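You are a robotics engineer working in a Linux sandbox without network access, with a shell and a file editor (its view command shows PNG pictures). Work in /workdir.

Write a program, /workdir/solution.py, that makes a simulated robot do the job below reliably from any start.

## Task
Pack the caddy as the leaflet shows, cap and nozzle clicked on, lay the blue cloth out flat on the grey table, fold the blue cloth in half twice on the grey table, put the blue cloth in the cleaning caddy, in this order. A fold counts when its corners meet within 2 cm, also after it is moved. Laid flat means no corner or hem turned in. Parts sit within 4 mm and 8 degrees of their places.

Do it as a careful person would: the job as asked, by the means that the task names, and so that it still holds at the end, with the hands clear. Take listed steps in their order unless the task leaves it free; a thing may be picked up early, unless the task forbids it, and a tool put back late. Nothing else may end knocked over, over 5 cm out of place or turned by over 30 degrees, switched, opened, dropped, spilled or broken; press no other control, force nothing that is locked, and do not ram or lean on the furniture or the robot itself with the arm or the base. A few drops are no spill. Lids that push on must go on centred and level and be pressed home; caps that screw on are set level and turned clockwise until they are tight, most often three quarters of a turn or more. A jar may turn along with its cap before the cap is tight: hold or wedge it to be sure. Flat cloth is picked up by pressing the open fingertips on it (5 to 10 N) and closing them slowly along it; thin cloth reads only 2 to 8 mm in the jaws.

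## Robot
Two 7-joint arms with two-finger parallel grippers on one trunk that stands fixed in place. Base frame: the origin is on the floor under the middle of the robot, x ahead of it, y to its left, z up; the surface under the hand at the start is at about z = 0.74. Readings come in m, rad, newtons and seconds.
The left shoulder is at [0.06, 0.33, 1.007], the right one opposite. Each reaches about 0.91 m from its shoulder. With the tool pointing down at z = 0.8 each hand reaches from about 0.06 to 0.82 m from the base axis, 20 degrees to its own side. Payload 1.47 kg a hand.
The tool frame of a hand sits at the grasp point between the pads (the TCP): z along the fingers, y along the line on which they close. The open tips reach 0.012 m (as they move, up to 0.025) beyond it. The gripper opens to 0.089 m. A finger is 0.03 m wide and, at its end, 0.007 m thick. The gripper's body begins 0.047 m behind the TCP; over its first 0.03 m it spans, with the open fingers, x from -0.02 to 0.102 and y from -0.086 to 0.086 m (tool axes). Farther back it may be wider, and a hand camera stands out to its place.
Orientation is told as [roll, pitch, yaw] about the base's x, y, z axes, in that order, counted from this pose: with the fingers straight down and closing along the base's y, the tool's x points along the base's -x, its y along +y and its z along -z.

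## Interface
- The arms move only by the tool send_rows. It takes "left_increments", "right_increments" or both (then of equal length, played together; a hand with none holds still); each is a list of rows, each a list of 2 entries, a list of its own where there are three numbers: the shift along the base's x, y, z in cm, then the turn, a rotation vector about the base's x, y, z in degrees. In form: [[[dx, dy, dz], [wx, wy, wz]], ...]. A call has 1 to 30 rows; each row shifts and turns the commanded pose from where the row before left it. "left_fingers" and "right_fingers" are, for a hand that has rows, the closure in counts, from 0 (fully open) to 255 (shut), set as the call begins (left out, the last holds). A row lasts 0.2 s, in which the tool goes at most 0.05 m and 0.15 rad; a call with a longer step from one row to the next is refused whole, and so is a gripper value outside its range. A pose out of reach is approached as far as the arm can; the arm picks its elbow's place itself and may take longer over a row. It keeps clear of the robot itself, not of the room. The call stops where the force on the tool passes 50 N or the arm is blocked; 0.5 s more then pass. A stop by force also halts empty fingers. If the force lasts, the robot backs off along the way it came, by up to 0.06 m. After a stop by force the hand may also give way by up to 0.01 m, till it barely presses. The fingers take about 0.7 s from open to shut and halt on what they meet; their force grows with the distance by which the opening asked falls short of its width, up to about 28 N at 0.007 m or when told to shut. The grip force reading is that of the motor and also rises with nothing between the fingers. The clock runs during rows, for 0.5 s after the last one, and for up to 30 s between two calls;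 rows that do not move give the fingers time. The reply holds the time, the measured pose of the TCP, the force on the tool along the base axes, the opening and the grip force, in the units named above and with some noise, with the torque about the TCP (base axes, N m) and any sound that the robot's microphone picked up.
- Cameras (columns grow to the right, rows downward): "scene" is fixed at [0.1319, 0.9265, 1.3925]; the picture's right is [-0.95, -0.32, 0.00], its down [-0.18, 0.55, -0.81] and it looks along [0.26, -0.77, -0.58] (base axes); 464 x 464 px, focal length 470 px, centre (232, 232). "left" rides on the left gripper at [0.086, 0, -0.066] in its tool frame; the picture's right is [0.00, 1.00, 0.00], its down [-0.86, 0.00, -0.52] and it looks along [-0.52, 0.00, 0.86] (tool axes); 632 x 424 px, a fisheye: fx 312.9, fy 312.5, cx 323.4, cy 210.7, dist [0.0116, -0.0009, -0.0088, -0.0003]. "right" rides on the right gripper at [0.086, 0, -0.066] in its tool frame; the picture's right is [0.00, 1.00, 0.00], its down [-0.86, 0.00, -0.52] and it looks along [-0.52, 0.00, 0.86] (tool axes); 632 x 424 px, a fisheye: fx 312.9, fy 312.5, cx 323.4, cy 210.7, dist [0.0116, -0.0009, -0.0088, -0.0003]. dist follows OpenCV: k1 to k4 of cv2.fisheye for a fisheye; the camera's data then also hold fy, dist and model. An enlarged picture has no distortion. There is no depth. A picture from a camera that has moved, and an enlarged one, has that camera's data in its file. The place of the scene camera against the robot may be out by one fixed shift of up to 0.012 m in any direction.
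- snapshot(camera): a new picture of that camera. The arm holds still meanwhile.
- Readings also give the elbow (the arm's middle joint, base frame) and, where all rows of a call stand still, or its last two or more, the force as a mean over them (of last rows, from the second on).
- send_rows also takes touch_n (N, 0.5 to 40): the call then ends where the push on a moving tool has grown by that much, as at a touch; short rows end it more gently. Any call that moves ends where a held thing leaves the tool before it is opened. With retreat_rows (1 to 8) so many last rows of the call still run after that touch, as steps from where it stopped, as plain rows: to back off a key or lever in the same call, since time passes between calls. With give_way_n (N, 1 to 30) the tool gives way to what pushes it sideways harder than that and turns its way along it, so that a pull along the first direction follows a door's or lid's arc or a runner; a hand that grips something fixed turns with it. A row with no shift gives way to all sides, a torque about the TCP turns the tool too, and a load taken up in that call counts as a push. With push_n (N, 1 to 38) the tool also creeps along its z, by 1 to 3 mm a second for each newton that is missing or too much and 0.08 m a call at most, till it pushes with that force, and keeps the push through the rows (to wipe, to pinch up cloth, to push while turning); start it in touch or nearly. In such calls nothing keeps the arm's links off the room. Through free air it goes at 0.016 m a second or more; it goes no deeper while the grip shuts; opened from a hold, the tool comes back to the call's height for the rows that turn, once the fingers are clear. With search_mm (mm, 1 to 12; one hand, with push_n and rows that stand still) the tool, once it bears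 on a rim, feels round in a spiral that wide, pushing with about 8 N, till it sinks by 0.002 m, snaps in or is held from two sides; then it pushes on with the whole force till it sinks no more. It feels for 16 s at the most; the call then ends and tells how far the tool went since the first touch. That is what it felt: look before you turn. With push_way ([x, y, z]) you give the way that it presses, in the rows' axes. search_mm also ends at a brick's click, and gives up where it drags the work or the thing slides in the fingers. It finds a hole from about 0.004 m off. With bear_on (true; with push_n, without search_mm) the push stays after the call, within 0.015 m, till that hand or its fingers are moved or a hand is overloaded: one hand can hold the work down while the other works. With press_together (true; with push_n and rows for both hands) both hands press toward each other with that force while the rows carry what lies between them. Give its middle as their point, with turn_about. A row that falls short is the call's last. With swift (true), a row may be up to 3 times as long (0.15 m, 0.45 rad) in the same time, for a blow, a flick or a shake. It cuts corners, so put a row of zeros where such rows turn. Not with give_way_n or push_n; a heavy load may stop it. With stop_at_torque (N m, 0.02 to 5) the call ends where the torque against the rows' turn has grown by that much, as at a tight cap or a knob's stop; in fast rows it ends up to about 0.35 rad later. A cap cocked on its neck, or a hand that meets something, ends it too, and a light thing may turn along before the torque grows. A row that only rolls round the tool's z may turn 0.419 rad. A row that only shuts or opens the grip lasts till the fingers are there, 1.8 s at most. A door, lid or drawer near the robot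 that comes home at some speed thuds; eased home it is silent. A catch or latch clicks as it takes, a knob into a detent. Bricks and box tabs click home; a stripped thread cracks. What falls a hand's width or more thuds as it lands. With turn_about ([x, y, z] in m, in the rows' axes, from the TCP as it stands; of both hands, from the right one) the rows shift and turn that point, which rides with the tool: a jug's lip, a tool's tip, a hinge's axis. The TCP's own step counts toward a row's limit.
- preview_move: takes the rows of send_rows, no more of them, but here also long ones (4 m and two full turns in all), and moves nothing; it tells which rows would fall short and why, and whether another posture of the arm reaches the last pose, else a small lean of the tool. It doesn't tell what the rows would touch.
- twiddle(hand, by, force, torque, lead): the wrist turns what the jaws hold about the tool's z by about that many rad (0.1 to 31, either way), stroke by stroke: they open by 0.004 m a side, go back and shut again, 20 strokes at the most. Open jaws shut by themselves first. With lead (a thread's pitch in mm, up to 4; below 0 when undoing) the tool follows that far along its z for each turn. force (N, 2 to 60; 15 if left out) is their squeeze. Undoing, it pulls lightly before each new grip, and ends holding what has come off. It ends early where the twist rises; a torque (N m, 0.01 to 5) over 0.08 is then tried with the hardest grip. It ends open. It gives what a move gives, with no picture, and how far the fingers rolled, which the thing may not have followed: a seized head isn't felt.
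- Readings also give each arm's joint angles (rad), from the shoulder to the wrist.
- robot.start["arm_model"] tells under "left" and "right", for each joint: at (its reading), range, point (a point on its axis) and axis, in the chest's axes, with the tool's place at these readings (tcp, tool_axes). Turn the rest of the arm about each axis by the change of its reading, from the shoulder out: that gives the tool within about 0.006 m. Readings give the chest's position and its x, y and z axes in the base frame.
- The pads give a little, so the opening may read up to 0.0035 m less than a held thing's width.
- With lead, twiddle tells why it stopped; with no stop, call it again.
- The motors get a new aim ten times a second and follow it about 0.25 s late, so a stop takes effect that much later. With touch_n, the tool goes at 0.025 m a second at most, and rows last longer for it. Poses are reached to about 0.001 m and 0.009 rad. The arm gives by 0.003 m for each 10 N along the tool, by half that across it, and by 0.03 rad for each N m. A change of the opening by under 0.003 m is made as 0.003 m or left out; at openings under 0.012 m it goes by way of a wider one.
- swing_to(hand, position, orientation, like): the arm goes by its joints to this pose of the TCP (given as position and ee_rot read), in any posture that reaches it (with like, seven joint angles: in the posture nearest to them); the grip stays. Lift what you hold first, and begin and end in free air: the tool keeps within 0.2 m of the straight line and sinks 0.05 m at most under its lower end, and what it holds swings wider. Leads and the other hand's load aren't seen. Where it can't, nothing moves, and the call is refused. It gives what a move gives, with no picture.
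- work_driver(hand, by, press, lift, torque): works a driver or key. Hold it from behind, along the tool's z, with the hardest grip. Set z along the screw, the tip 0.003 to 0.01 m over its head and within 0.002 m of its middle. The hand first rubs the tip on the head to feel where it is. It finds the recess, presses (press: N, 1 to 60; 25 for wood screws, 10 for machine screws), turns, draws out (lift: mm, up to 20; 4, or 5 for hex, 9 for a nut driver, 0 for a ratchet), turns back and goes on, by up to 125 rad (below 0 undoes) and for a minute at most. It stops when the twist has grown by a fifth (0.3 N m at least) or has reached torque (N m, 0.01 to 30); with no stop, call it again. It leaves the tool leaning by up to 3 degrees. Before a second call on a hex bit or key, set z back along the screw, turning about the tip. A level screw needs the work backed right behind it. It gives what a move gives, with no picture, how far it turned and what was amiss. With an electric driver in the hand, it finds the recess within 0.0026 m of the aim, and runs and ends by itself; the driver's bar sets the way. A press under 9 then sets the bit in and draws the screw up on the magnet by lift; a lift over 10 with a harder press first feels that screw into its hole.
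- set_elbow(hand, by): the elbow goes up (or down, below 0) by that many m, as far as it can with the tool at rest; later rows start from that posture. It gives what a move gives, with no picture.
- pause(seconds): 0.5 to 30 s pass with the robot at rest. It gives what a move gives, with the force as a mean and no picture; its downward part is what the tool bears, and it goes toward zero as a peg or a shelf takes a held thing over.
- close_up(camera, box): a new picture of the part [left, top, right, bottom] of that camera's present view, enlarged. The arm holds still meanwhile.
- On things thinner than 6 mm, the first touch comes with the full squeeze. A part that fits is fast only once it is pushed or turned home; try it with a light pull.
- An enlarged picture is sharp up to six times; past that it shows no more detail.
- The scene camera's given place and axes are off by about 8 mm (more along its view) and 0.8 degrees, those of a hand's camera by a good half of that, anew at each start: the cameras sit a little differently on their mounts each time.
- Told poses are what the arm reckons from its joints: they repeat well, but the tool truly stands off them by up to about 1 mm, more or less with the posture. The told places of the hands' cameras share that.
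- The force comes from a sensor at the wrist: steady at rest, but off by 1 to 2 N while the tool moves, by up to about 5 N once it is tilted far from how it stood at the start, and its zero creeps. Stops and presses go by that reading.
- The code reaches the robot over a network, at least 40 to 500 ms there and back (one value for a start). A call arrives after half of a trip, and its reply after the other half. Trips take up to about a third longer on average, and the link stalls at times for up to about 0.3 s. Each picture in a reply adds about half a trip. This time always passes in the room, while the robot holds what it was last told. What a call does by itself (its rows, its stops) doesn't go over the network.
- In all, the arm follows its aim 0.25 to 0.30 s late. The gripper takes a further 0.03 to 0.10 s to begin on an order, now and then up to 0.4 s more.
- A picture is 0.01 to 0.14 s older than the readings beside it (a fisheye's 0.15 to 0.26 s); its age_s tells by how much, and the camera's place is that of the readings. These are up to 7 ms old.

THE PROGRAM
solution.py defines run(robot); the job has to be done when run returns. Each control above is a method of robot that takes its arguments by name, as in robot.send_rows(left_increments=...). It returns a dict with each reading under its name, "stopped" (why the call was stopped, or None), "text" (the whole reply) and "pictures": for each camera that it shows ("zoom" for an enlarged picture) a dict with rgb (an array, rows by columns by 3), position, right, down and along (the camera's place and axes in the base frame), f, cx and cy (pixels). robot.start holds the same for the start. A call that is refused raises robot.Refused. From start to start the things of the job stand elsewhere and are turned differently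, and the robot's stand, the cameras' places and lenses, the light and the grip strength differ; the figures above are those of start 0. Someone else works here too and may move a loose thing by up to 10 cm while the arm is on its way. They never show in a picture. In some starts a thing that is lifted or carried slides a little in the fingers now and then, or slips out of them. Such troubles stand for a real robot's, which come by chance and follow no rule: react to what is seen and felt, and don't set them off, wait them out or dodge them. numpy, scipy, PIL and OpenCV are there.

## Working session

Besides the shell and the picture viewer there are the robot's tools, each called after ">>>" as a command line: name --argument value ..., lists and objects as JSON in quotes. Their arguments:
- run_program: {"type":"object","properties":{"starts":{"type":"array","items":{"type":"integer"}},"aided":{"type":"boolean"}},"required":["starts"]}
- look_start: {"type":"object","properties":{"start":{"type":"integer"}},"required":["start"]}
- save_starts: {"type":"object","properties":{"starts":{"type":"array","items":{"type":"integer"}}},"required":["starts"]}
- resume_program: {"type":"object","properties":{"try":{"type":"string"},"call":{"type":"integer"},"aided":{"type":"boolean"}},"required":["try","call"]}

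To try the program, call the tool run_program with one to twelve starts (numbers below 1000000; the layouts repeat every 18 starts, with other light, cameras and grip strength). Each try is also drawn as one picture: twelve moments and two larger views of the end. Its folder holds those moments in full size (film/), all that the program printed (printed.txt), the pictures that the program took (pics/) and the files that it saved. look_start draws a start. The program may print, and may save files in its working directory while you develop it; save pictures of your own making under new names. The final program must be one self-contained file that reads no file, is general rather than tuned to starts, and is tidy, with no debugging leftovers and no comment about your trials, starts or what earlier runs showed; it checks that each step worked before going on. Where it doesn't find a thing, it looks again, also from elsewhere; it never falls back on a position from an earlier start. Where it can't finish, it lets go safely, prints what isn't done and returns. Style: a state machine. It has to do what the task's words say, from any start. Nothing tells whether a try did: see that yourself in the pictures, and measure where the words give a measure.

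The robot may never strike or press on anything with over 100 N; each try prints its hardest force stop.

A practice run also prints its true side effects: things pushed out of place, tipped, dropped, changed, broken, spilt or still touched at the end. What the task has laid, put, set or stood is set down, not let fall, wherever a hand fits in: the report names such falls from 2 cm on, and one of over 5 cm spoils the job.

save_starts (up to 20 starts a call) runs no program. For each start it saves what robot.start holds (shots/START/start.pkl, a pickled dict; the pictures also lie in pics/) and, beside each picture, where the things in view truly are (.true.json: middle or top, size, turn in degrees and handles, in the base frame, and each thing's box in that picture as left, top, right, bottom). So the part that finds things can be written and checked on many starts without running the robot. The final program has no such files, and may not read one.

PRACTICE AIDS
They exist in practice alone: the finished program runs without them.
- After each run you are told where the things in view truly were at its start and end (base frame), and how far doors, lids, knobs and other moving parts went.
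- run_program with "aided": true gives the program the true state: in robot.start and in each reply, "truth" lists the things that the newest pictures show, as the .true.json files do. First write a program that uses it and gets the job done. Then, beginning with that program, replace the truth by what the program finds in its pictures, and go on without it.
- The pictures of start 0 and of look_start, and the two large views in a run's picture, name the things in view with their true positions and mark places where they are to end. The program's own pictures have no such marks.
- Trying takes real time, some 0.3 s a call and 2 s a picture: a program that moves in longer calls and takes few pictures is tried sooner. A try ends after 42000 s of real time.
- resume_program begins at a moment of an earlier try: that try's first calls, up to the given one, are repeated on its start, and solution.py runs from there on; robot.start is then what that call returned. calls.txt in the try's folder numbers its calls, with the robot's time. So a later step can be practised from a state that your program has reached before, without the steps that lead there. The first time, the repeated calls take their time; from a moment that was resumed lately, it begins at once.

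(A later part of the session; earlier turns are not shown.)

```bash
cd /workdir && cat src/dev.py src/dev2.py exp/c1.py exp/full.py exp/force.py; cat t/ed.py t/sf.py
```

```text
# ---- dev helpers
import time, pickle, traceback
np.set_printoptions(precision=4,suppress=True,linewidth=220)
_LOG=open('log.txt','w'); _T0=time.time(); _N=[0]; _CALLS=[]; _LAST=[None]
def say(*a):
    print(*a,file=_LOG); _LOG.flush()
_call=Body.call
def _logged(self,name,**k):
    r=_call(self,name,**k); _N[0]+=1; _LAST[0]=r
    _CALLS.append((_N[0],name,k,{a:b for a,b in r.items() if a not in('pictures',)},None))
    if r.get('stopped'): say('   #%d %s STOP %s'%(_N[0],name,r['stopped'][:110]))
    extra=[l for l in r['text'].split('\n') if not l.startswith(('left_','right_','chest','time_s','left joints','right joints','taken')) and 'of its own' not in l and 'stops so far' not in l and l[:40]!=(r.get('stopped') or '')[:40] and l.strip()]
    if extra: say('   #%d %s TEXT %s'%(_N[0],name,' | '.join(extra)[:300]))
    return r
Body.call=_logged
def show(b,tag,hands=HANDS):
    r=b.reading
    say('#%d t=%.1f real=%.0f %s'%(_N[0],r['time_s'],time.time()-_T0,tag),*['| %s %s F%s gap %.4f gf %.0f'%(h[0],r[h+'_position'],r[h+'_force'],r[h+'_finger_gap'],r[h+'_grip_force']) for h in hands])
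def truth(name,r=None):
    for t in (r or _LAST[0]).get('truth',[]):
        if t['name']==name and 'centre' in t: return t
def zoom(b,cam,point,half):
    v=View(b.robot.start['pictures'][cam]); u=v.pixels(point)
    if cam!='scene':
        p0,R0=np.array(b.robot.start[cam+'_position']),Rotation.from_euler('xyz',b.robot.start[cam+'_ee_rot']).as_matrix()@TOOL_DOWN
        p,R=b.pose(cam); u=v.pixels(p0+R0@R.T@(np.asarray(point)-p))
    H,W=v.rgb.shape[:2]; u=np.clip(u,half,[W-half,H-half])
    return b.call('close_up',camera=cam,box=[int(u[0]-half),int(u[1]-half),int(u[0]+half),int(u[1]+half)])
def dump(): pickle.dump(_CALLS,open('calls.pkl','wb'))
import os
START=int(os.getcwd().split('start')[-1].split('_')[0])
def layout(robot):
    c=truth('blue cloth',robot.start)['centre']
    C=[[0.446,-0.007],[0.441,0.025],[0.444,-0.023],[0.359,-0.024],[0.41,0.029],[0.45,0.09],[0.413,-0.066],[0.484,-0.026],[0.444,-0.012],[0.418,0.067],[0.441,0.042],[0.369,-0.01],[0.493,-0.031],[0.392,-0.056],[0.391,0.142],[0.462,0.008],[0.454,-0.088],[0.444,-0.077]]
    return int(np.argmin(np.linalg.norm(np.array(C)-c[:2],axis=1)))
def run(robot):
    try: experiment(robot)
    except Exception: say(traceback.format_exc()); print(traceback.format_exc()[-300:])
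    dump()

# ---- dev wrappers
TN={SPRAY:'screen spray',BLOWER:'air blower',CAP:'spray cap',NOZZLE:'blower nozzle',BRUSH:'keyboard brush'}
def mm(v): return np.round(1000*np.asarray(v),1)
def err(p):
    t=truth(TN[p.part]) if p is not None else None
    if p is None: return 'None'
    return '%s s%.2f %s t%.1f'%(p.part.name,p.score,p.centre,np.degrees(p.tilt))+(' ERR%s T%d'%(mm(p.centre-t['centre']),t['tilt']) if t else '')
_VIEWS=[]
def wrap(cls,name,after):
    f=getattr(cls,name)
    def g(self,*a,**k):
        r=f(self,*a,**k); after(self,r,*a,**k); return r
    g.__name__=name; setattr(cls,name,g)
def hold(h): return 'az%d ln%d c%.2f o%d'%(np.degrees(azimuth_of(np.cross(UP,h.R[:,1])))%360,np.degrees(np.arctan2(h.R[2,0],-h.R[2,2])),h.cost,1000*h.opening)
def trip(t): return 'NO PLAN' if t is None else '%s g%d/%d %.2f: %s > %s'%(t.hand,np.degrees(t.grip.slant),1000*t.grip.height,t.cost,hold(t.pick),hold(t.place))+(' FINAL' if t.final else ' @%.2f,%.2f'%tuple(t.target.centre[:2]))
wrap(Packer,'plan',lambda s,r:say('      plan',trip(r)))
wrap(Packer,'see_part',lambda s,r,*a:say('      see',err(r)))
_sh=Packer.see_held
def _see_held(s,v):
    n=s.in_hand(); r=_sh(s,v); say('      held nominal',err(n),'| fit',err(r),'d_tool',mm((r.centre-n.centre)@v.tool[1]),'dang %.1f'%np.degrees(angle(r.axis,n.axis))); return r
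Packer.see_held=_see_held
wrap(Packer,'press',lambda s,r,h,f,*a,**k:say('      press',f,k,'z %.4f'%s.body.at(h)[2],'F',s.body.force(h),'gap %.1f'%(1000*s.body.gap(h)),s.clicked,(truth(TN[s.part]) or {}).get('centre')))
wrap(Worker,'change_posture',lambda s,r,h,*a:say('      change_posture',h,s.body.at(h),s.body.joints(h)))
def _seat(s,r,v):
    t=truth('cleaning caddy'); l=s.room.slabs[CADDY]; line='      seat %s caddy s%.2f'%(r,l.score)
    if t and s.part in HOLES: line+=' hole ERR%s'%mm(l.place([*HOLES[s.part][:2],0])-Laid(CADDY,at_height(t['centre'],.769),np.radians(t['yaw'])).place([*HOLES[s.part][:2],0]))
    if s.part in BASES: line+=' base '+err(s.room.parts[BASES[s.part][0]])
    say(line)
wrap(Packer,'see_seat',_seat)
wrap(Packer,'feel_down',lambda s,r,h,*a:say('      down %.1f'%(1000*r),'F',s.body.force(h)))
wrap(Packer,'is_seated',lambda s,r,p:say('      seated',r,err(p),'off',mm(p.centre-seat_of(p.part,s.room).centre)) if np.linalg.norm(p.centre-seat_of(p.part,s.room).centre)<.05 else None)
wrap(Worker,'see_slab',lambda s,r,slab,v,*a:say('      slab',slab.colour,r,*([s.room.slabs[slab].centre,round(np.degrees(s.room.slabs[slab].yaw)),'%.2f'%s.room.slabs[slab].score] if r else [])))
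wrap(Worker,'see_parts',lambda s,r,v:say('      parts',' | '.join(err(p) for k,p in s.room.parts.items() if k not in s.room.packed)))
wrap(Cameras,'calibrate',lambda s,r,h:say('      calib',h,mm(s.mounts[h][:3]),np.degrees(s.mounts[h][3:]).round(2),s.greys[h]))
def _travel(s,r,goals,*a,**k):
    for h,(p,R) in goals.items():
        if not r: say('      NOT ARRIVED',h,mm(s.body.at(h)-p),'q',s.body.joints(h),'want',s.body.arms[h].posture(p,R))
wrap(Worker,'travel',_travel)
def _look(s,v,h,*a,**k): _VIEWS.append((_N[0],h,v.tool,v.gap,s.mounts[h],s.greys[h],_LAST[0].get('truth')))
wrap(Cameras,'look',_look)
LIMIT=[480,70,4]
def drive(job,state):
    try:
        while state:
            h=job.trip.hand if getattr(job,'trip',None) else 'left'; b=job.body
            say('#%d t=%.1f real=%.0f %s %s | %s %s gap %.1f'%(_N[0],b.reading['time_s'],time.time()-_T0,state.__name__.upper(),getattr(job.part,'name',''),h[0],b.at(h),1000*b.gap(h)))
            if b.reading['time_s']>LIMIT[0] or sum(job.attempts.values())>LIMIT[1] or any(v>LIMIT[2] for k,v in job.attempts.items() if k.startswith('find')): raise GiveUp('dev limit %s'%dict(job.attempts))
            state=state()
    except GiveUp as e: say('GIVEUP',e); print('GIVEUP',e)
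    finally: pickle.dump(_VIEWS,open('views.pkl','wb'))
def ti(v): return np.round(1000*np.asarray(v)).astype(int)
def CT():
    t=truth('blue cloth'); return (np.array(t['own_corners']),t) if t else (None,None)
def cloth_line():
    C,t=CT()
    if C is None: return ''
    d=lambda i,j:np.linalg.norm(C[i]-C[j]); sp=max(d(i,j) for i in range(4) for j in range(4))
    s='open %.2f top %d '%(t['lies_open'],1000*(t['top_z']-.74))
    if sp<.1: m=at_height(C.mean(0),C[:,2].min()); return s+'SPREAD xy %d 3d %d %s at %s'%(1000*max(np.linalg.norm((p-q)[:2]) for p in C for q in C),1000*sp,ti(C-m).tolist(),ti(m))
    for a,b,c,e in((0,3,1,2),(0,1,3,2)):
        if d(a,b)+d(c,e)<.15: return s+'MISS %d %d %s %s'%(1000*d(a,b),1000*d(c,e),ti(C[b]-C[a]),ti(C[e]-C[c]))
    return s+'C %s'%ti(C-[0,0,.74]).tolist()
def cerr(c):
    C,t=CT()
    if c is None: return 'None'
    if C is None: return '?'
    e=np.linalg.norm((C-c.point)[:,:2],axis=1); return ('C%d%s'%(e.argmin(),ti(c.point-C[e.argmin()])[:2]) if e.min()<.025 else '--')+' s%.2f'%c.score
def _quad(s,q,*a): say('      quad',None if q is None else 'len %s dents %s tips %s %s'%(ti(q.lengths),ti(q.dents),ti(np.linalg.norm(q.tips-q.points,axis=1)),[cerr(Corner(p,0,0))[:-6] for p in q.points]),'#%d'%_N[0])
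wrap(Folder,'look_at_folded',_quad)
wrap(Folder,'holds_cloth',lambda s,r,hs:say('      holds',[(h[0],round(1000*s.body.gap(h),1),round(float(s.body.at(h)[2]),4)) for h in hs]))
wrap(ClothPlanner,'strip_place',lambda s,r,*a:say('      strip',r.middle-.087*r.out,'turn %d'%np.degrees(azimuth_of(-r.out))))
wrap(ClothPlanner,'stowing',lambda s,r,*a:say('      stow way %d own %s cam %d ease %.2f'%(np.degrees(azimuth_of(r[1])),np.sign(s.room.slabs[CADDY].own(s.room.slabs[CADDY].centre+r[1]))[:2],np.degrees(azimuth_of(r[0][0][1][:,0])),s.ease([{'right':r[0]}],.04)[0])))
CLOTHLIM=[4,260]
def drive2(job,state,stop=None):
    try:
        while state and state.__name__!=stop:
            b=job.body; n=state.__name__
            if n=='after_packing': job.t0=b.reading['time_s']
            if hasattr(job,'t0'):
                say('#%d t=%.0f real=%.0f %s'%(_N[0],b.reading['time_s'],time.time()-_T0,n.upper()),'gaps %.1f %.1f apart %d'%(1000*b.gap('left'),1000*b.gap('right'),1000*np.linalg.norm(b.at('left')-b.at('right'))),cloth_line())
                if b.reading['time_s']-job.t0>CLOTHLIM[1] or job.attempts['find two corners of the cloth']>CLOTHLIM[0]: raise GiveUp('dev limit')
            else:
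                h=job.trip.hand if job.trip else 'left'
                say('#%d t=%.1f real=%.0f %s %s | %s %s gap %.1f'%(_N[0],b.reading['time_s'],time.time()-_T0,n.upper(),getattr(job.part,'name',''),h[0],b.at(h),1000*b.gap(h)))
                if b.reading['time_s']>LIMIT[0] or sum(job.attempts.values())>LIMIT[1] or any(v>LIMIT[2] for k,v in job.attempts.items() if k.startswith('find')):
                    say('GIVEUP dev limit',dict(job.attempts)); print('RIGID LIMIT',job.part.name)
                    if job.held is not None: raise GiveUp('holding')
                    state=job.after_packing; continue
            try: state=state()
            except GiveUp as e:
                if hasattr(job,'t0'): raise
                say('GIVEUP',e); print('GIVEUP',e); state=job.after_packing
    except GiveUp as e: say('GIVEUP',e); print('GIVEUP',e)
    finally: pickle.dump(_VIEWS,open('views.pkl','wb'))
    print(len(job.room.packed),'packed',job.steps_done,'done t=%.0f'%job.body.reading['time_s'],cloth_line()[:60])
class ClothOnly(Folder):
    def next_part(self): return self.after_packing
wrap(Outline,'square_corner',lambda s,r,*a:say('      square',cerr(r),'blunt %d'%(1000*s.distance_to(r.point)) if r else '',cloth_line()[14:],'#%d'%_N[0]))
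wrap(Worker,'confirm_slab',lambda s,r,sl,*a:hasattr(s,'t0') and say('      confirm',r,'%.2f'%s.room.slabs[sl].score,s.room.slabs[sl].centre,(truth('cleaning caddy') or {}).get('centre')))
def rep(j,tag): say('      REP',tag,'gap %.1f z %.3f'%(1000*j.body.gap('right'),j.body.at('right')[2]),cloth_line())
wrap(Folder,'see_pinch',lambda s,r,h,*a:say('      pinch',h,cerr(r),'#%d'%_N[0]))
def _ch(s,r,pl,o):
    al=sorted([*s.whole_hems(o),*s.part_hems(o)],key=lambda h:-h[0])
    say('      choose',r.__name__,[(h[0],cerr(p),'' if p.at_corner else 'P') for h,p in s.pinches.items()],*(['out %d'%np.degrees(azimuth_of(s.hem.out)),ti(s.hem.middle)[:2]] if s.hem else []),'#%d'%_N[0],'top',*['%.2f/%d %s %s;'%(m,w,cerr(p['left'])[:2],cerr(p['right'])[:2]) for m,w,p,_ in al[:3]])
wrap(Folder,'choose_hem',_ch)
wrap(Folder,'see_overhang',lambda s,r,e:say('      overhang',None if r is None else ti(r)[:2],'expected',ti(e)[:2],'tip',ti(s.body.at('right')-under_edge(.194,0,.7205)[0]),'C',ti(CT()[0]).tolist() if CT()[0] is not None else '','#%d'%_N[0]))
CLOTHLIM[:]=[5,340]
def experiment(robot):
    j=Folder(robot); drive2(j,j.look_round)
CLOTHLIM[:]=[6,400]
wrap(ClothPlanner,'side_to_lift',lambda s,r,q,*a:say('      lift side %d skew %d'%(np.degrees(azimuth_of(r)),1000*q.skew(r))))
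class Forced(Folder):
    force=False
    def check_flat(self):
        nxt=super().check_flat(); self.force=False
        if nxt==self.first_fold and self.attempts['lay the cloth flat']<2:
            self.force=True; self.steps_done=1; return self.find_corners
        return nxt
    def whole_hems(self,outlines):
        for m,way,p,h in super().whole_hems(outlines):
            side=abs(unit(p['left'].point-p['right'].point)[0])>.7
            yield m+(1.0 if self.force and side and START%3 else 0),way,p,h
def experiment(robot):
    j=Forced(robot); drive2(j,j.look_round)
def sub(f,a,b,n=1):
    s=open(f).read(); assert s.count(a)>=1,(f,a); open(f,'w').write(s.replace(a,b) if n==0 else s.replace(a,b,n))
def func(f,name,new):
    """replace a def (method or function) by new text"""
    import re
    s=open(f).read(); m=re.search(r'^( *)def %s\('%name,s,re.M); assert m,(f,name); ind=len(m.group(1)); lines=s[m.start():].split('\n'); k=1
    while k<len(lines) and (not lines[k].strip() or len(lines[k])-len(lines[k].lstrip())>ind): k+=1
    while not lines[k-1].strip(): k-=1
    open(f,'w').write(s[:m.start()]+new.strip('\n')+'\n'+'\n'.join(lines[k:]))
A,B,C,D,E,F,G,H=['/workdir/src/'+n+'.py' for n in('a_base','b_sight','c_parts','d_room','e_plan','f_cloth','g_pack','h_fold')]
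import re,glob,sys
for f in sorted(glob.glob('runs/04[5-9]*/log.txt')+glob.glob('runs/05*/log.txt')+glob.glob('runs/06*/log.txt')):
    if len(sys.argv)>1 and not re.search(sys.argv[1],f): continue
    s=open(f).read()
    a=re.findall(r'CHECK_FIRST_FOLD.*MISS \d+ \d+ (.*)',s); b=re.findall(r'CLOSE_SECOND_FOLD gaps ([\d.]+ [\d.]+).*?top (\d+) (?:MISS \d+ \d+ )?(.*)',s); c=re.findall(r'CHECK_SECOND_FOLD.*SPREAD (xy \d+ 3d \d+ \[\[.*\]\])',s); d=re.findall(r'FINISH.*SPREAD (xy \d+ 3d \d+)',s)
    n=len(re.findall(r' HANG_CLOTH',s))
    if a and b: print(f[5:-8].replace('_start','_').ljust(7),n,re.sub(r'\s+',' ',a[-1]).ljust(24),'|',b[-1][0],b[-1][1],re.sub(r'\s+',' ',b[-1][2].split('] [')[-1])[:14].ljust(14),'|',(c[0].replace(', ',' ') if c else '').ljust(62),d[-1] if d else '')
```

```bash
cd /workdir && python3 t/sf.py | cut -c1-150; cat t/vs.py t/ld.py
```

```text
045_36  1 [7 4 0] [ 8 -8 -2]       | 8.1 6.0 23  3 4 -4]       | xy 12 3d 13 [[-7 -5 1] [2 4 6] [4 2 7] [2 0 0]]                xy 16 3d 19
045_38  1 [8 4 0] [ 5 -5 -2]       | 7.6 6.5 20 -1 -6 -5]      | xy 10 3d 15 [[-6 -5 2] [-1 5 13] [3 1 14] [4 -1 0]]            xy 10 3d 16
045_39  1 [4 2 0] [ 1 -6 -2]       | 7.6 7.1 21 -1 -6 -5]      | xy 7 3d 13 [[-4 -2 3] [0 3 13] [3 -3 13] [1 1 0]]              xy 9 3d 17
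045_40  2 [5 9 2] [-10 -14 0]      | 7.1 4.8 34  -4 -13 33]    | xy 23 3d 31 [[-5 -6 0] [0 3 2] [-7 -6 5] [13 8 23]]            xy 16 3d 20
045_42  1 [6 3 0] [ 6 -7 -2]       | 7.7 7.7 19 -1 -6 -3]      | xy 8 3d 14 [[-3 -3 1] [-2 4 13] [0 0 13] [4 1 0]]              xy 3 3d 11
045_47  1 [9 3 0] [ 9 -3 -2]       | 8.6 2.0 19  3 -4 -16]     | xy 14 3d 14 [[-5 -8 1] [1 6 3] [0 5 5] [4 -2 0]]               xy 16 3d 19
045_48  2 [ 5 -4 0] [ 3 -5 -2]     | 7.2 6.5 22 -2 -3 -5]      | xy 10 3d 16 [[0 -3 2] [-3 3 9] [-3 3 12] [6 -3 0]]             xy 8 3d 19
045_50  1 [ 4 -3 -9] [ 6 -3 -2]    | 8.0 4.8 35  -3 -6 -33]    | xy 14 3d 22 [[-4 -4 2] [1 7 10] [3 4 20] [1 -7 0]]             xy 14 3d 20
045_51  1 [6 4 0] [ 0 -3 -2]       | 8.4 7.2 22 -2 -5 -5]      | xy 13 3d 18 [[-2 -7 1] [-2 6 9] [-1 6 14] [4 -3 0]]            xy 14 3d 17
045_52  1 [ 2 1 -1] [ 4 -7 -2]     | 6.4 6.0 21 -1 -4 -5]      | xy 7 3d 15 [[-3 -3 3] [1 4 13] [4 0 15] [-2 -2 0]]             xy 7 3d 14
045_53  1 [ 4 2 -3] [ 5 -8 -2]     | 7.1 6.4 21 -2 -8 -6]      | xy 10 3d 16 [[-1 -4 1] [-1 6 13] [0 0 13] [3 -3 0]]            xy 12 3d 16
047_54  1 [9 3 0] [ 9 -5 -2]       | 7.2 6.8 31  -2 -6 -30]    | xy 13 3d 19 [[-1 -3 1] [-5 4 5] [-3 -3 16] [8 2 0]]            
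047_55  1 [ 7 0 -1] [ 3 -4 -2]     | 7.6 6.5 21 -2 -6 -7]      | xy 12 3d 15 [[-5 5 2] [0 -2 9] [2 -6 11] [3 4 0]]              xy 17 3d 19
047_58  1 [ 8 1 -1] [ 4 -4 -2]     | 7.6 8.4 21  -2 -2 -14]    | xy 16 3d 22 [[-6 5 2] [-3 -3 7] [6 -6 18] [3 6 0]]             xy 14 3d 20
047_59  1 [ 7 2 -1] [ 2 -4 -2]     | 7.6 7.6 20  0 -3 -6]      | xy 13 3d 17 [[-3 4 1] [-3 -4 12] [2 -7 11] [4 6 0]]            xy 13 3d 14
047_61  1 [ 4 1 -1] [ 3 -7 -2]     | 7.2 8.7 21  -3 -5 -13]    | xy 11 3d 15 [[-4 3 2] [-1 0 10] [4 -6 12] [1 4 0]]             xy 13 3d 14
047_63  1 [ 3 1 -1] [ 5 -5 -2]     | 7.0 5.2 32  -2 -8 -30]    | xy 8 3d 16 [[0 -3 2] [-1 5 6] [-1 1 15] [3 -3 0]]              xy 8 3d 17
047_64  1 [6 0 0] [ 3 -4 -2]       | 7.0 9.6 22  -3 -6 -16]    | xy 12 3d 14 [[-3 4 2] [-3 -3 6] [2 -7 8] [4 5 0]]              xy 10 3d 16
047_67  1 [ 0 1 -2] [ 3 -4 -2]     | 6.5 7.7 21 -1 -3 -6]      | xy 14 3d 19 [[-4 3 3] [2 -2 14] [5 -6 13] [-4 5 0]]            xy 15 3d 15
047_68  1 [ 3 -1 -1] [ 7 -2 -2]    | 8.1 13.3 23  -2 -1 -22]    | xy 26 3d 31 [[-8 1 2] [-5 -1 6] [18 -1 20] [-4 0 0]]           xy 19 3d 21
047_69  1 [5 5 0] [ 1 -2 -2]       | 8.0 6.7 22  0 -1 -6]      | xy 10 3d 18 [[-5 1 1] [-1 -3 10] [5 -3 15] [0 6 0]]            xy 16 3d 18
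048_72  1 [7 3 0] [ 8 -17 -3]      | 7.0 1.5 21  3 -7 -17]     | xy 14 3d 14 [[-4 -7 2] [1 5 4] [2 6 5] [2 -3 0]]               xy 14 3d 15
048_73  1 [6 2 0] [ 3 -4 -2]       | 6.7 6.7 20 -1 -4 -5]      | xy 7 3d 13 [[-3 -1 2] [-2 2 12] [1 -1 11] [4 1 0]]             xy 7 3d 11
048_74  1 [3 7 0] [ 2 -7 -2]       | 9.7 5.9 22 -1 -7 -5]      | xy 10 3d 18 [[-4 -4 1] [-2 4 16] [6 -4 16] [-1 3 0]]           xy 10 3d 17
048_75  4 [0 7 1] [ -8 -14 0]      | 12.2 10.9 20  -4 -17 -1]    |                                                                
048_77  1 [10 1 -1] [ 4 -6 -2]     | 7.6 8.0 20  -2 -4 -15]    | xy 10 3d 14 [[-4 1 1] [-2 0 8] [1 -4 12] [6 2 0]]              xy 13 3d 14
048_78  2 [5 2 2] [-18 -23 0]      | 5.2 10.7 23 -10 -25 3]     | xy 42 3d 46 [[-6 1 0] [-3 4 2] [-4 -22 3] [12 18 23]]          
048_80  1 [ 5 1 -1] [ 5 0 -2]      | 7.9 6.3 21  0 -2 -5]      | xy 6 3d 13 [[-3 0 1] [-1 0 12] [2 -1 13] [3 2 0]]              xy 13 3d 15
048_82  1 [ 5 1 -3] [ 4 -5 -2]     | 6.9 7.6 21 -1 -4 -5]      | xy 7 3d 11 [[-2 2 3] [-3 1 9] [1 -5 10] [3 2 0]]               xy 9 3d 14
048_84  1 [ 6 -1 -1] [ 3 -6 -2]    | 7.0 7.4 21 -1 -5 -5]      | xy 6 3d 12 [[-3 1 2] [-2 2 11] [2 -3 12] [3 1 0]]              xy 8 3d 15
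048_86  1 [ 7 -3 -5] [ 7 -1 -1]    | 7.0 4.5 33  -1 -4 -32]    | xy 8 3d 17 [[-6 1 2] [3 1 11] [1 0 17] [3 -2 0]]               xy 11 3d 17
048_88  1 [ 3 1 -1] [ 3 -4 -2]     | 9.6 7.8 22 -1 -4 -6]      | xy 7 3d 14 [[-3 1 2] [-1 1 11] [3 -3 13] [0 2 0]]              xy 9 3d 14
048_89  1 [-1 17 3] [ 7 -3 -2]     | 7.3 8.3 21  -2 -5 -17]    | xy 21 3d 22 [[2 -5 0] [-2 -4 3] [1 -6 9] [-1 15 0]]            xy 13 3d 19
049_21  2 [ 4 2 -1] [ 1 -1 -2]     | 7.3 7.3 20 -1 -2 -5]      | xy 8 3d 13 [[-2 1 1] [-3 -1 12] [2 -4 11] [3 4 0]]             xy 11 3d 15
049_22  2 [ 2 2 -1] [3 1 0]        | 7.5 11.7 21 -1 0 -2]       | xy 7 3d 12 [[-2 1 2] [-4 0 11] [4 -2 11] [2 2 0]]              xy 8 3d 13
049_25  2 [ 6 0 -1] [ 7 -4 -2]     | 7.7 12.7 20  -2 -3 -18]    | xy 9 3d 13 [[-4 1 2] [-3 1 5] [5 -3 11] [2 2 0]]               xy 4 3d 13
049_29  2 [2 2 1] [-7 5 0]         | 12.9 5.3 31 -7 5 0]        | xy 24 3d 28 [[2 1 25] [0 -1 0] [-10 -9 1] [7 8 17]]            xy 18 3d 26
049_31  2 [12 2 -8] [ 5 0 -1]      | 8.0 7.2 20  0 1 -4]       | xy 13 3d 19 [[1 0 3] [-6 0 14] [-3 1 15] [7 -2 0]]             xy 9 3d 15
049_33  2 [ 4 -3 -1] [-1 -8 -2]    | 8.0 6.7 21  0 -1 -5]      | xy 7 3d 15 [[-1 0 1] [-3 2 14] [1 0 14] [4 -1 0]]              xy 5 3d 15
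049_39  2 [13 -2 -1] [ 1 -5 -2]    | 6.9 7.1 21 -1 -5 -6]      | xy 13 3d 22 [[-4 2 8] [-4 1 18] [0 -4 19] [9 0 0]]             xy 13 3d 16
049_43  2 [2 7 1] [ 0 -9 -2]       | 6.5 8.4 25  -2 -4 -15]    | xy 8 3d 13 [[0 -4 0] [-2 1 7] [3 0 12] [0 4 0]]                xy 5 3d 11
049_49  2 [ 2 2 -1] [11 0 -1]      | 7.3 7.3 22  0 3 -1]       | xy 7 3d 18 [[-2 -3 3] [0 -1 18] [3 2 17] [0 0 0]]              xy 8 3d 16
049_56  2 [ 3 -2 -1] [ 0 -10 -3]   | 7.6 6.1 21 -1 -4 -6]      | xy 6 3d 15 [[1 -2 1] [-2 1 11] [-2 1 14] [4 -1 0]]             xy 13 3d 16
049_65  2 [ 4 2 -1] [ 5 -6 -2]     | 7.0 11.8 21  -3 -4 -14]    | xy 8 3d 15 [[-4 -1 2] [-1 2 6] [4 -2 15] [0 1 0]]              xy 8 3d 16
055_101 1 [ 8 3 -1] [ 6 -4 -2]     | 8.5 7.9 22  -2 -3 -14]    | xy 11 3d 20 [[-4 3 1] [-4 -2 10] [3 -5 17] [5 6 0]]            xy 20 3d 23
055_112 2 [-12 2 0] [-7 4 1]       | 8.1 5.6 33 -7 3 1]        | xy 13 3d 20 [[5 -5 15] [2 1 0] [-5 4 0] [-1 2 12]]             xy 10 3d 12
055_113 1 [11 -1 -1] [ 5 -3 -2]    | 8.0 8.4 21 -1 -4 -5]      | xy 10 3d 14 [[-4 1 1] [-4 1 10] [0 -3 11] [7 1 0]]             xy 12 3d 14
055_114 1 [6 3 0] [ 7 -6 -2]       | 7.7 13.6 21  -3 -5 -17]    | xy 8 3d 14 [[-3 -4 1] [-2 2 6] [0 3 13] [4 -1 0]]              xy 9 3d 18
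055_115 1 [ 7 2 -3] [ 2 -3 -2]     | 7.6 8.0 21 -1 -1 -5]      | xy 7 3d 13 [[-4 1 2] [-2 0 12] [2 -3 11] [3 3 0]]              xy 14 3d 17
055_116 2 [ 4 0 -1] [-1 -1 -1]     | 7.9 6.4 21 -1 -1 -4]      | xy 5 3d 11 [[-1 2 2] [-1 -2 9] [0 -3 10] [3 2 0]]              xy 15 3d 19
055_117 1 [ 3 0 -2] [ 6 -6 -2]     | 7.2 10.3 22  -3 -6 -15]    | xy 7 3d 13 [[1 -2 2] [-1 2 5] [-3 2 11] [3 -3 0]]              xy 5 3d 14
055_118 2 [ 5 -2 -1] [ 6 -4 -2]    | 7.7 13.2 23  -3 -2 -19]    | xy 16 3d 20 [[-1 -5 1] [-8 5 4] [3 4 19] [6 -4 0]]             xy 17 3d 18
055_119 1 [8 3 0] [ 9 -5 -2]       | 7.1 6.0 35  -2 -9 -33]    | xy 13 3d 18 [[-2 0 1] [-6 4 5] [0 -6 14] [7 3 0]]              xy 4 3d 6
055_120 2 [ 3 -3 -1] [ 3 -3 -2]    | 8.6 8.2 21  0 -1 -6]      | xy 14 3d 17 [[2 -4 2] [-3 2 7] [-5 6 10] [6 -4 0]]             xy 9 3d 16
055_121 1 [-5 12 -1] [ 6 -3 -2]    | 6.6 7.4 22  0 -4 -5]      | xy 12 3d 17 [[-1 -2 1] [0 -1 10] [3 -5 12] [-3 6 0]]           xy 10 3d 14
055_122 5 [0 1 2] [1 0 2]          | 6.1 3.8 35  1 -1 33]      | xy 28 3d 29 [[-4 -4 0] [-5 -2 1] [-9 7 7] [18 -2 15]]          
059_123 2 [ 3 -1 -1] [ 2 -2 -2]    | 7.5 6.1 21  0 1 -5]       | xy 6 3d 16 [[0 -1 2] [-3 -1 12] [0 1 16] [3 2 0]]              xy 9 3d 13
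059_131 1 [-1 15 3] [ 3 -6 -2]     | 8.1 7.5 21  0 -5 -5]      | xy 19 3d 21 [[-2 -1 0] [1 -5 9] [3 -6 9] [-1 13 0]]            xy 14 3d 17
059_135 1 [ 5 -2 -1] [ 8 -6 -2]    | 8.4 6.8 32  -1 -7 -30]    | xy 14 3d 21 [[1 -3 1] [-4 5 7] [-2 3 18] [7 -4 0]]             xy 10 3d 14
059_137 1 [8 5 0] [ 6 -4 -2]       | 7.7 13.3 23  -3 -5 -19]    | xy 10 3d 14 [[-4 -2 1] [-4 0 4] [3 -3 13] [5 4 0]]             xy 10 3d 17
059_138 3 [ 5 0 -1] [ 1 -2 -2]     | 5.8 7.2 22  1 5 -5]       | xy 24 3d 25 [[2 -6 2] [1 -3 6] [-7 15 7] [6 -6 0]]             
059_140 2 [ 6 -2 -6] [ 2 -2 -3]    | 4.9 4.2 22  1 3 -6]       | xy 28 3d 28 [[-5 4 1] [-12 -2 13] [16 -3 18] [1 1 0]]          
059_142 1 [ 2 1 -1] [ 4 -7 -2]     | 9.1 6.5 22 -2 -7 -6]      | xy 5 3d 14 [[-1 -2 2] [-1 4 10] [0 0 14] [1 -1 0]]             xy 4 3d 13
059_143 1 [ 5 1 -1] [ 1 -7 -2]     | 6.7 8.5 22 -1 -8 -6]      | xy 8 3d 14 [[-2 1 2] [-3 3 13] [2 -4 12] [3 1 0]]              xy 7 3d 12
059_144 1 [8 3 0] [10 -7 -2]       | 7.3 3.9 32  -2 -8 -30]    | xy 12 3d 19 [[-1 -6 1] [-1 4 5] [-5 3 15] [7 -2 0]]            xy 10 3d 18
exec(open('/workdir/t/ld.py').read())
# vs.py cols size run:n,n ...
cols,size=int(sys.argv[1]),int(sys.argv[2]); ims=[]
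for a in sys.argv[3:]:
    run,ns=a.split(':'); V=views(run); keys=sorted(V)
    for n in ns.split(','):
        n=int(n); n=keys[n] if n<0 else n
        if n not in V: print('no',n,keys); continue
        v,T=V[n]; im=plain(v,size); k=size/max(v.size)
        for i,c in enumerate(T.get('blue cloth',{}).get('own_corners',[])):
            q=v.pixels(c)*k; cv2.circle(im,(int(q[0]),int(q[1])),2,(0,0,255),-1); cv2.putText(im,str(i),(int(q[0])+3,int(q[1])-3),0,.4,(0,255,255))
        ims.append(label(im,run[4:].replace('start','')+':%d'%n))
tile(ims,cols)
import sys,glob,json,pickle,os,time
for _f in sorted(glob.glob('/workdir/src/[a-f]_*.py')):
    if 'old' not in _f: exec(compile(open(_f).read(),_f,'exec'))
np.set_printoptions(precision=4,suppress=True,linewidth=200)
def shots(run):
    calls=[]; last=None
    for c in pickle.load(open(f'/workdir/runs/{run}/calls.pkl','rb')):
        if 'left_position' in c[3]: last=c[3]
        if c[1] in('snapshot','close_up'): calls.append((c[0],c[1],c[2],{**(last or {}),**c[3]}))
    files=[f for f in sorted(glob.glob(f'/workdir/runs/{run}/pics/*.png'),key=lambda f:int(os.path.basename(f).split('_')[0])) if not os.path.basename(f).startswith('000_')]
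    out=[]
    for c,f in zip(calls,files):
        d=json.load(open(f[:-4]+'.json')); d['rgb']=cv2.imread(f)[:,:,::-1].copy(); h=c[2]['camera']; r=c[3]
        pose=None if h=='scene' else (np.array(r[h+'_position']),Rotation.from_euler('xyz',r[h+'_ee_rot']).as_matrix()@TOOL_DOWN)
        out.append(dict(pic=d,hand=h,pose=pose,file=f,reading=r,n=c[0],args=c[2]))
    return out
def sample(img,px):
    px=np.asarray(px,np.float32); sh=px.shape[:-1]; p=px.reshape(-1,sh[-1],2)
    return cv2.remap(img,p[...,0],p[...,1],cv2.INTER_LINEAR,borderMode=cv2.BORDER_REPLICATE).reshape(sh+img.shape[2:])
CAM=np.array([.0864,0,-.066])
def corrected(s,m):
    v=View(s['pic']); R=s['pose'][1]; v.origin=v.origin+R@m[:3]; v.axes=v.axes@turn(R@m[3:6]).T
    if len(m)>6: v.focal=v.focal*(1+m[6])
    return v

def calibrated(run,cache={}):
    S=shots(run); out={}
    for h in HANDS:
        own=[s for s in S if s['hand']==h]; grey=table_grey(View(own[0]['pic']))
        m0=rough_mount(View(own[0]['pic'],own[0]['pose'],grey=grey)); m,met=fine_mount([s['pic'] for s in own[3:5]],own[3]['pose'],m0,grey); out[h]=(m0,m,met,grey)
        for s in own: s['view']=View(s['pic'],s['pose'],m,grey)
    return S,out
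NAMES=['screen spray','air blower','spray cap','blower nozzle','keyboard brush']
def partviews(S):
    out={n:[] for n in NAMES}; k=-1
    for s in S[10:]:
        if s['hand']=='right': k+=1
        else: out[NAMES[k]].append(s)
    return out
def load20(st):
    f=f'/workdir/t/c{st}.pkl'; S=shots(f'020_start{st}')
    if not os.path.exists(f): pickle.dump(calibrated(f'020_start{st}')[1],open(f,'wb'))
    o=pickle.load(open(f,'rb'))
    for s in S: s['view']=View(s['pic'],s['pose'],o[s['hand']][1],o[s['hand']][3])
    return S,pickle.load(open(f'/workdir/runs/020_start{st}/T.pkl','rb'))
PN=dict(zip(NAMES,(SPRAY,BLOWER,CAP,NOZZLE,BRUSH)))
def overlay(v,p,size=500,margin=25):
    im=np.uint8(np.clip(v.rgb*140,0,255))[:,:,::-1].copy(); P,N=p.outline(v); off,fall=edge_offsets(v,p.part.edge_image(v,p.cover(v)),P,N,.0015)
    px=v.pixels(P); a=v.pixels(p.rings()).reshape(-1,2); lo,hi=a.min(0)-margin,a.max(0)+margin; w=(hi-lo).max(); lo=(lo+hi)/2-w/2; k=size/w
    im=cv2.warpAffine(im,np.float32([[k,0,-lo[0]*k],[0,k,-lo[1]*k]]),(size,size))
    for q,o,f in zip(px,off,fall): cv2.circle(im,tuple(np.int32((q-lo)*k+.5)),1,(255,255,255) if abs(o)<.0003 and f>.05 else (255,0,255) if f>.05 else (255,128,0),-1)
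    return im
def tile(ims,cols,f='/workdir/v/a.png'):
    ims=ims+[0*ims[0]]*(-len(ims)%cols); cv2.imwrite(f,np.vstack([np.hstack(ims[i:i+cols]) for i in range(0,len(ims),cols)]))
def views(run):
    """call number -> (View, truth dict)"""
    V=pickle.load(open(f'/workdir/runs/{run}/views.pkl','rb')); S={s['n']:s for s in shots(run)}; out={}
    for n,h,tool,gap,m,g,T in V:
        v=View(S[n]['pic'],tool,m,g,gap); v.file=S[n]['file']; v.hand=h; out[n]=(v,{t['name']:t for t in (T or []) if 'centre' in t})
    return out
def plain(v,size=400):
    im=np.uint8(np.clip(v.rgb*140,0,255))[:,:,::-1].copy(); k=size/max(im.shape[:2]); im=cv2.resize(im,None,fx=k,fy=k,interpolation=cv2.INTER_AREA)
    return cv2.copyMakeBorder(im,0,size-im.shape[0],0,size-im.shape[1],cv2.BORDER_CONSTANT)
def label(im,t): cv2.putText(im,str(t),(3,14),0,.5,(0,0,0),3); cv2.putText(im,str(t),(3,14),0,.5,(255,255,255),1); return im
```

```bash
cd /workdir && for s in 142 143 144 138 135 137; do echo $s; grep -E "overhang|quad" runs/059_start$s/log.txt | tail -4 | sed 's/.*\(overhang\|quad\).*#/\1 #/' | tr '\n' ' '; echo; done; ls runs/059_start142/pics | wc -l
```

```text
142
quad #201 quad #216 overhang #222 overhang #224 
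143
quad #187 quad #202 overhang #208 overhang #210 
144
quad #164 quad #179 overhang #185 overhang #187 
138
quad #205 quad #220 overhang #226 overhang #228 
135
quad #167 quad #182 overhang #188 overhang #190 
137
quad #188 quad #203 overhang #209 overhang #211 
178
```

```bash
cd /workdir && python3 t/vs.py 4 400 059_start142:216,222 059_start143:202,208 059_start144:179,185 059_start138:220,226 059_start135:182,188 059_start137:203,209
```

```text
(no output)
```

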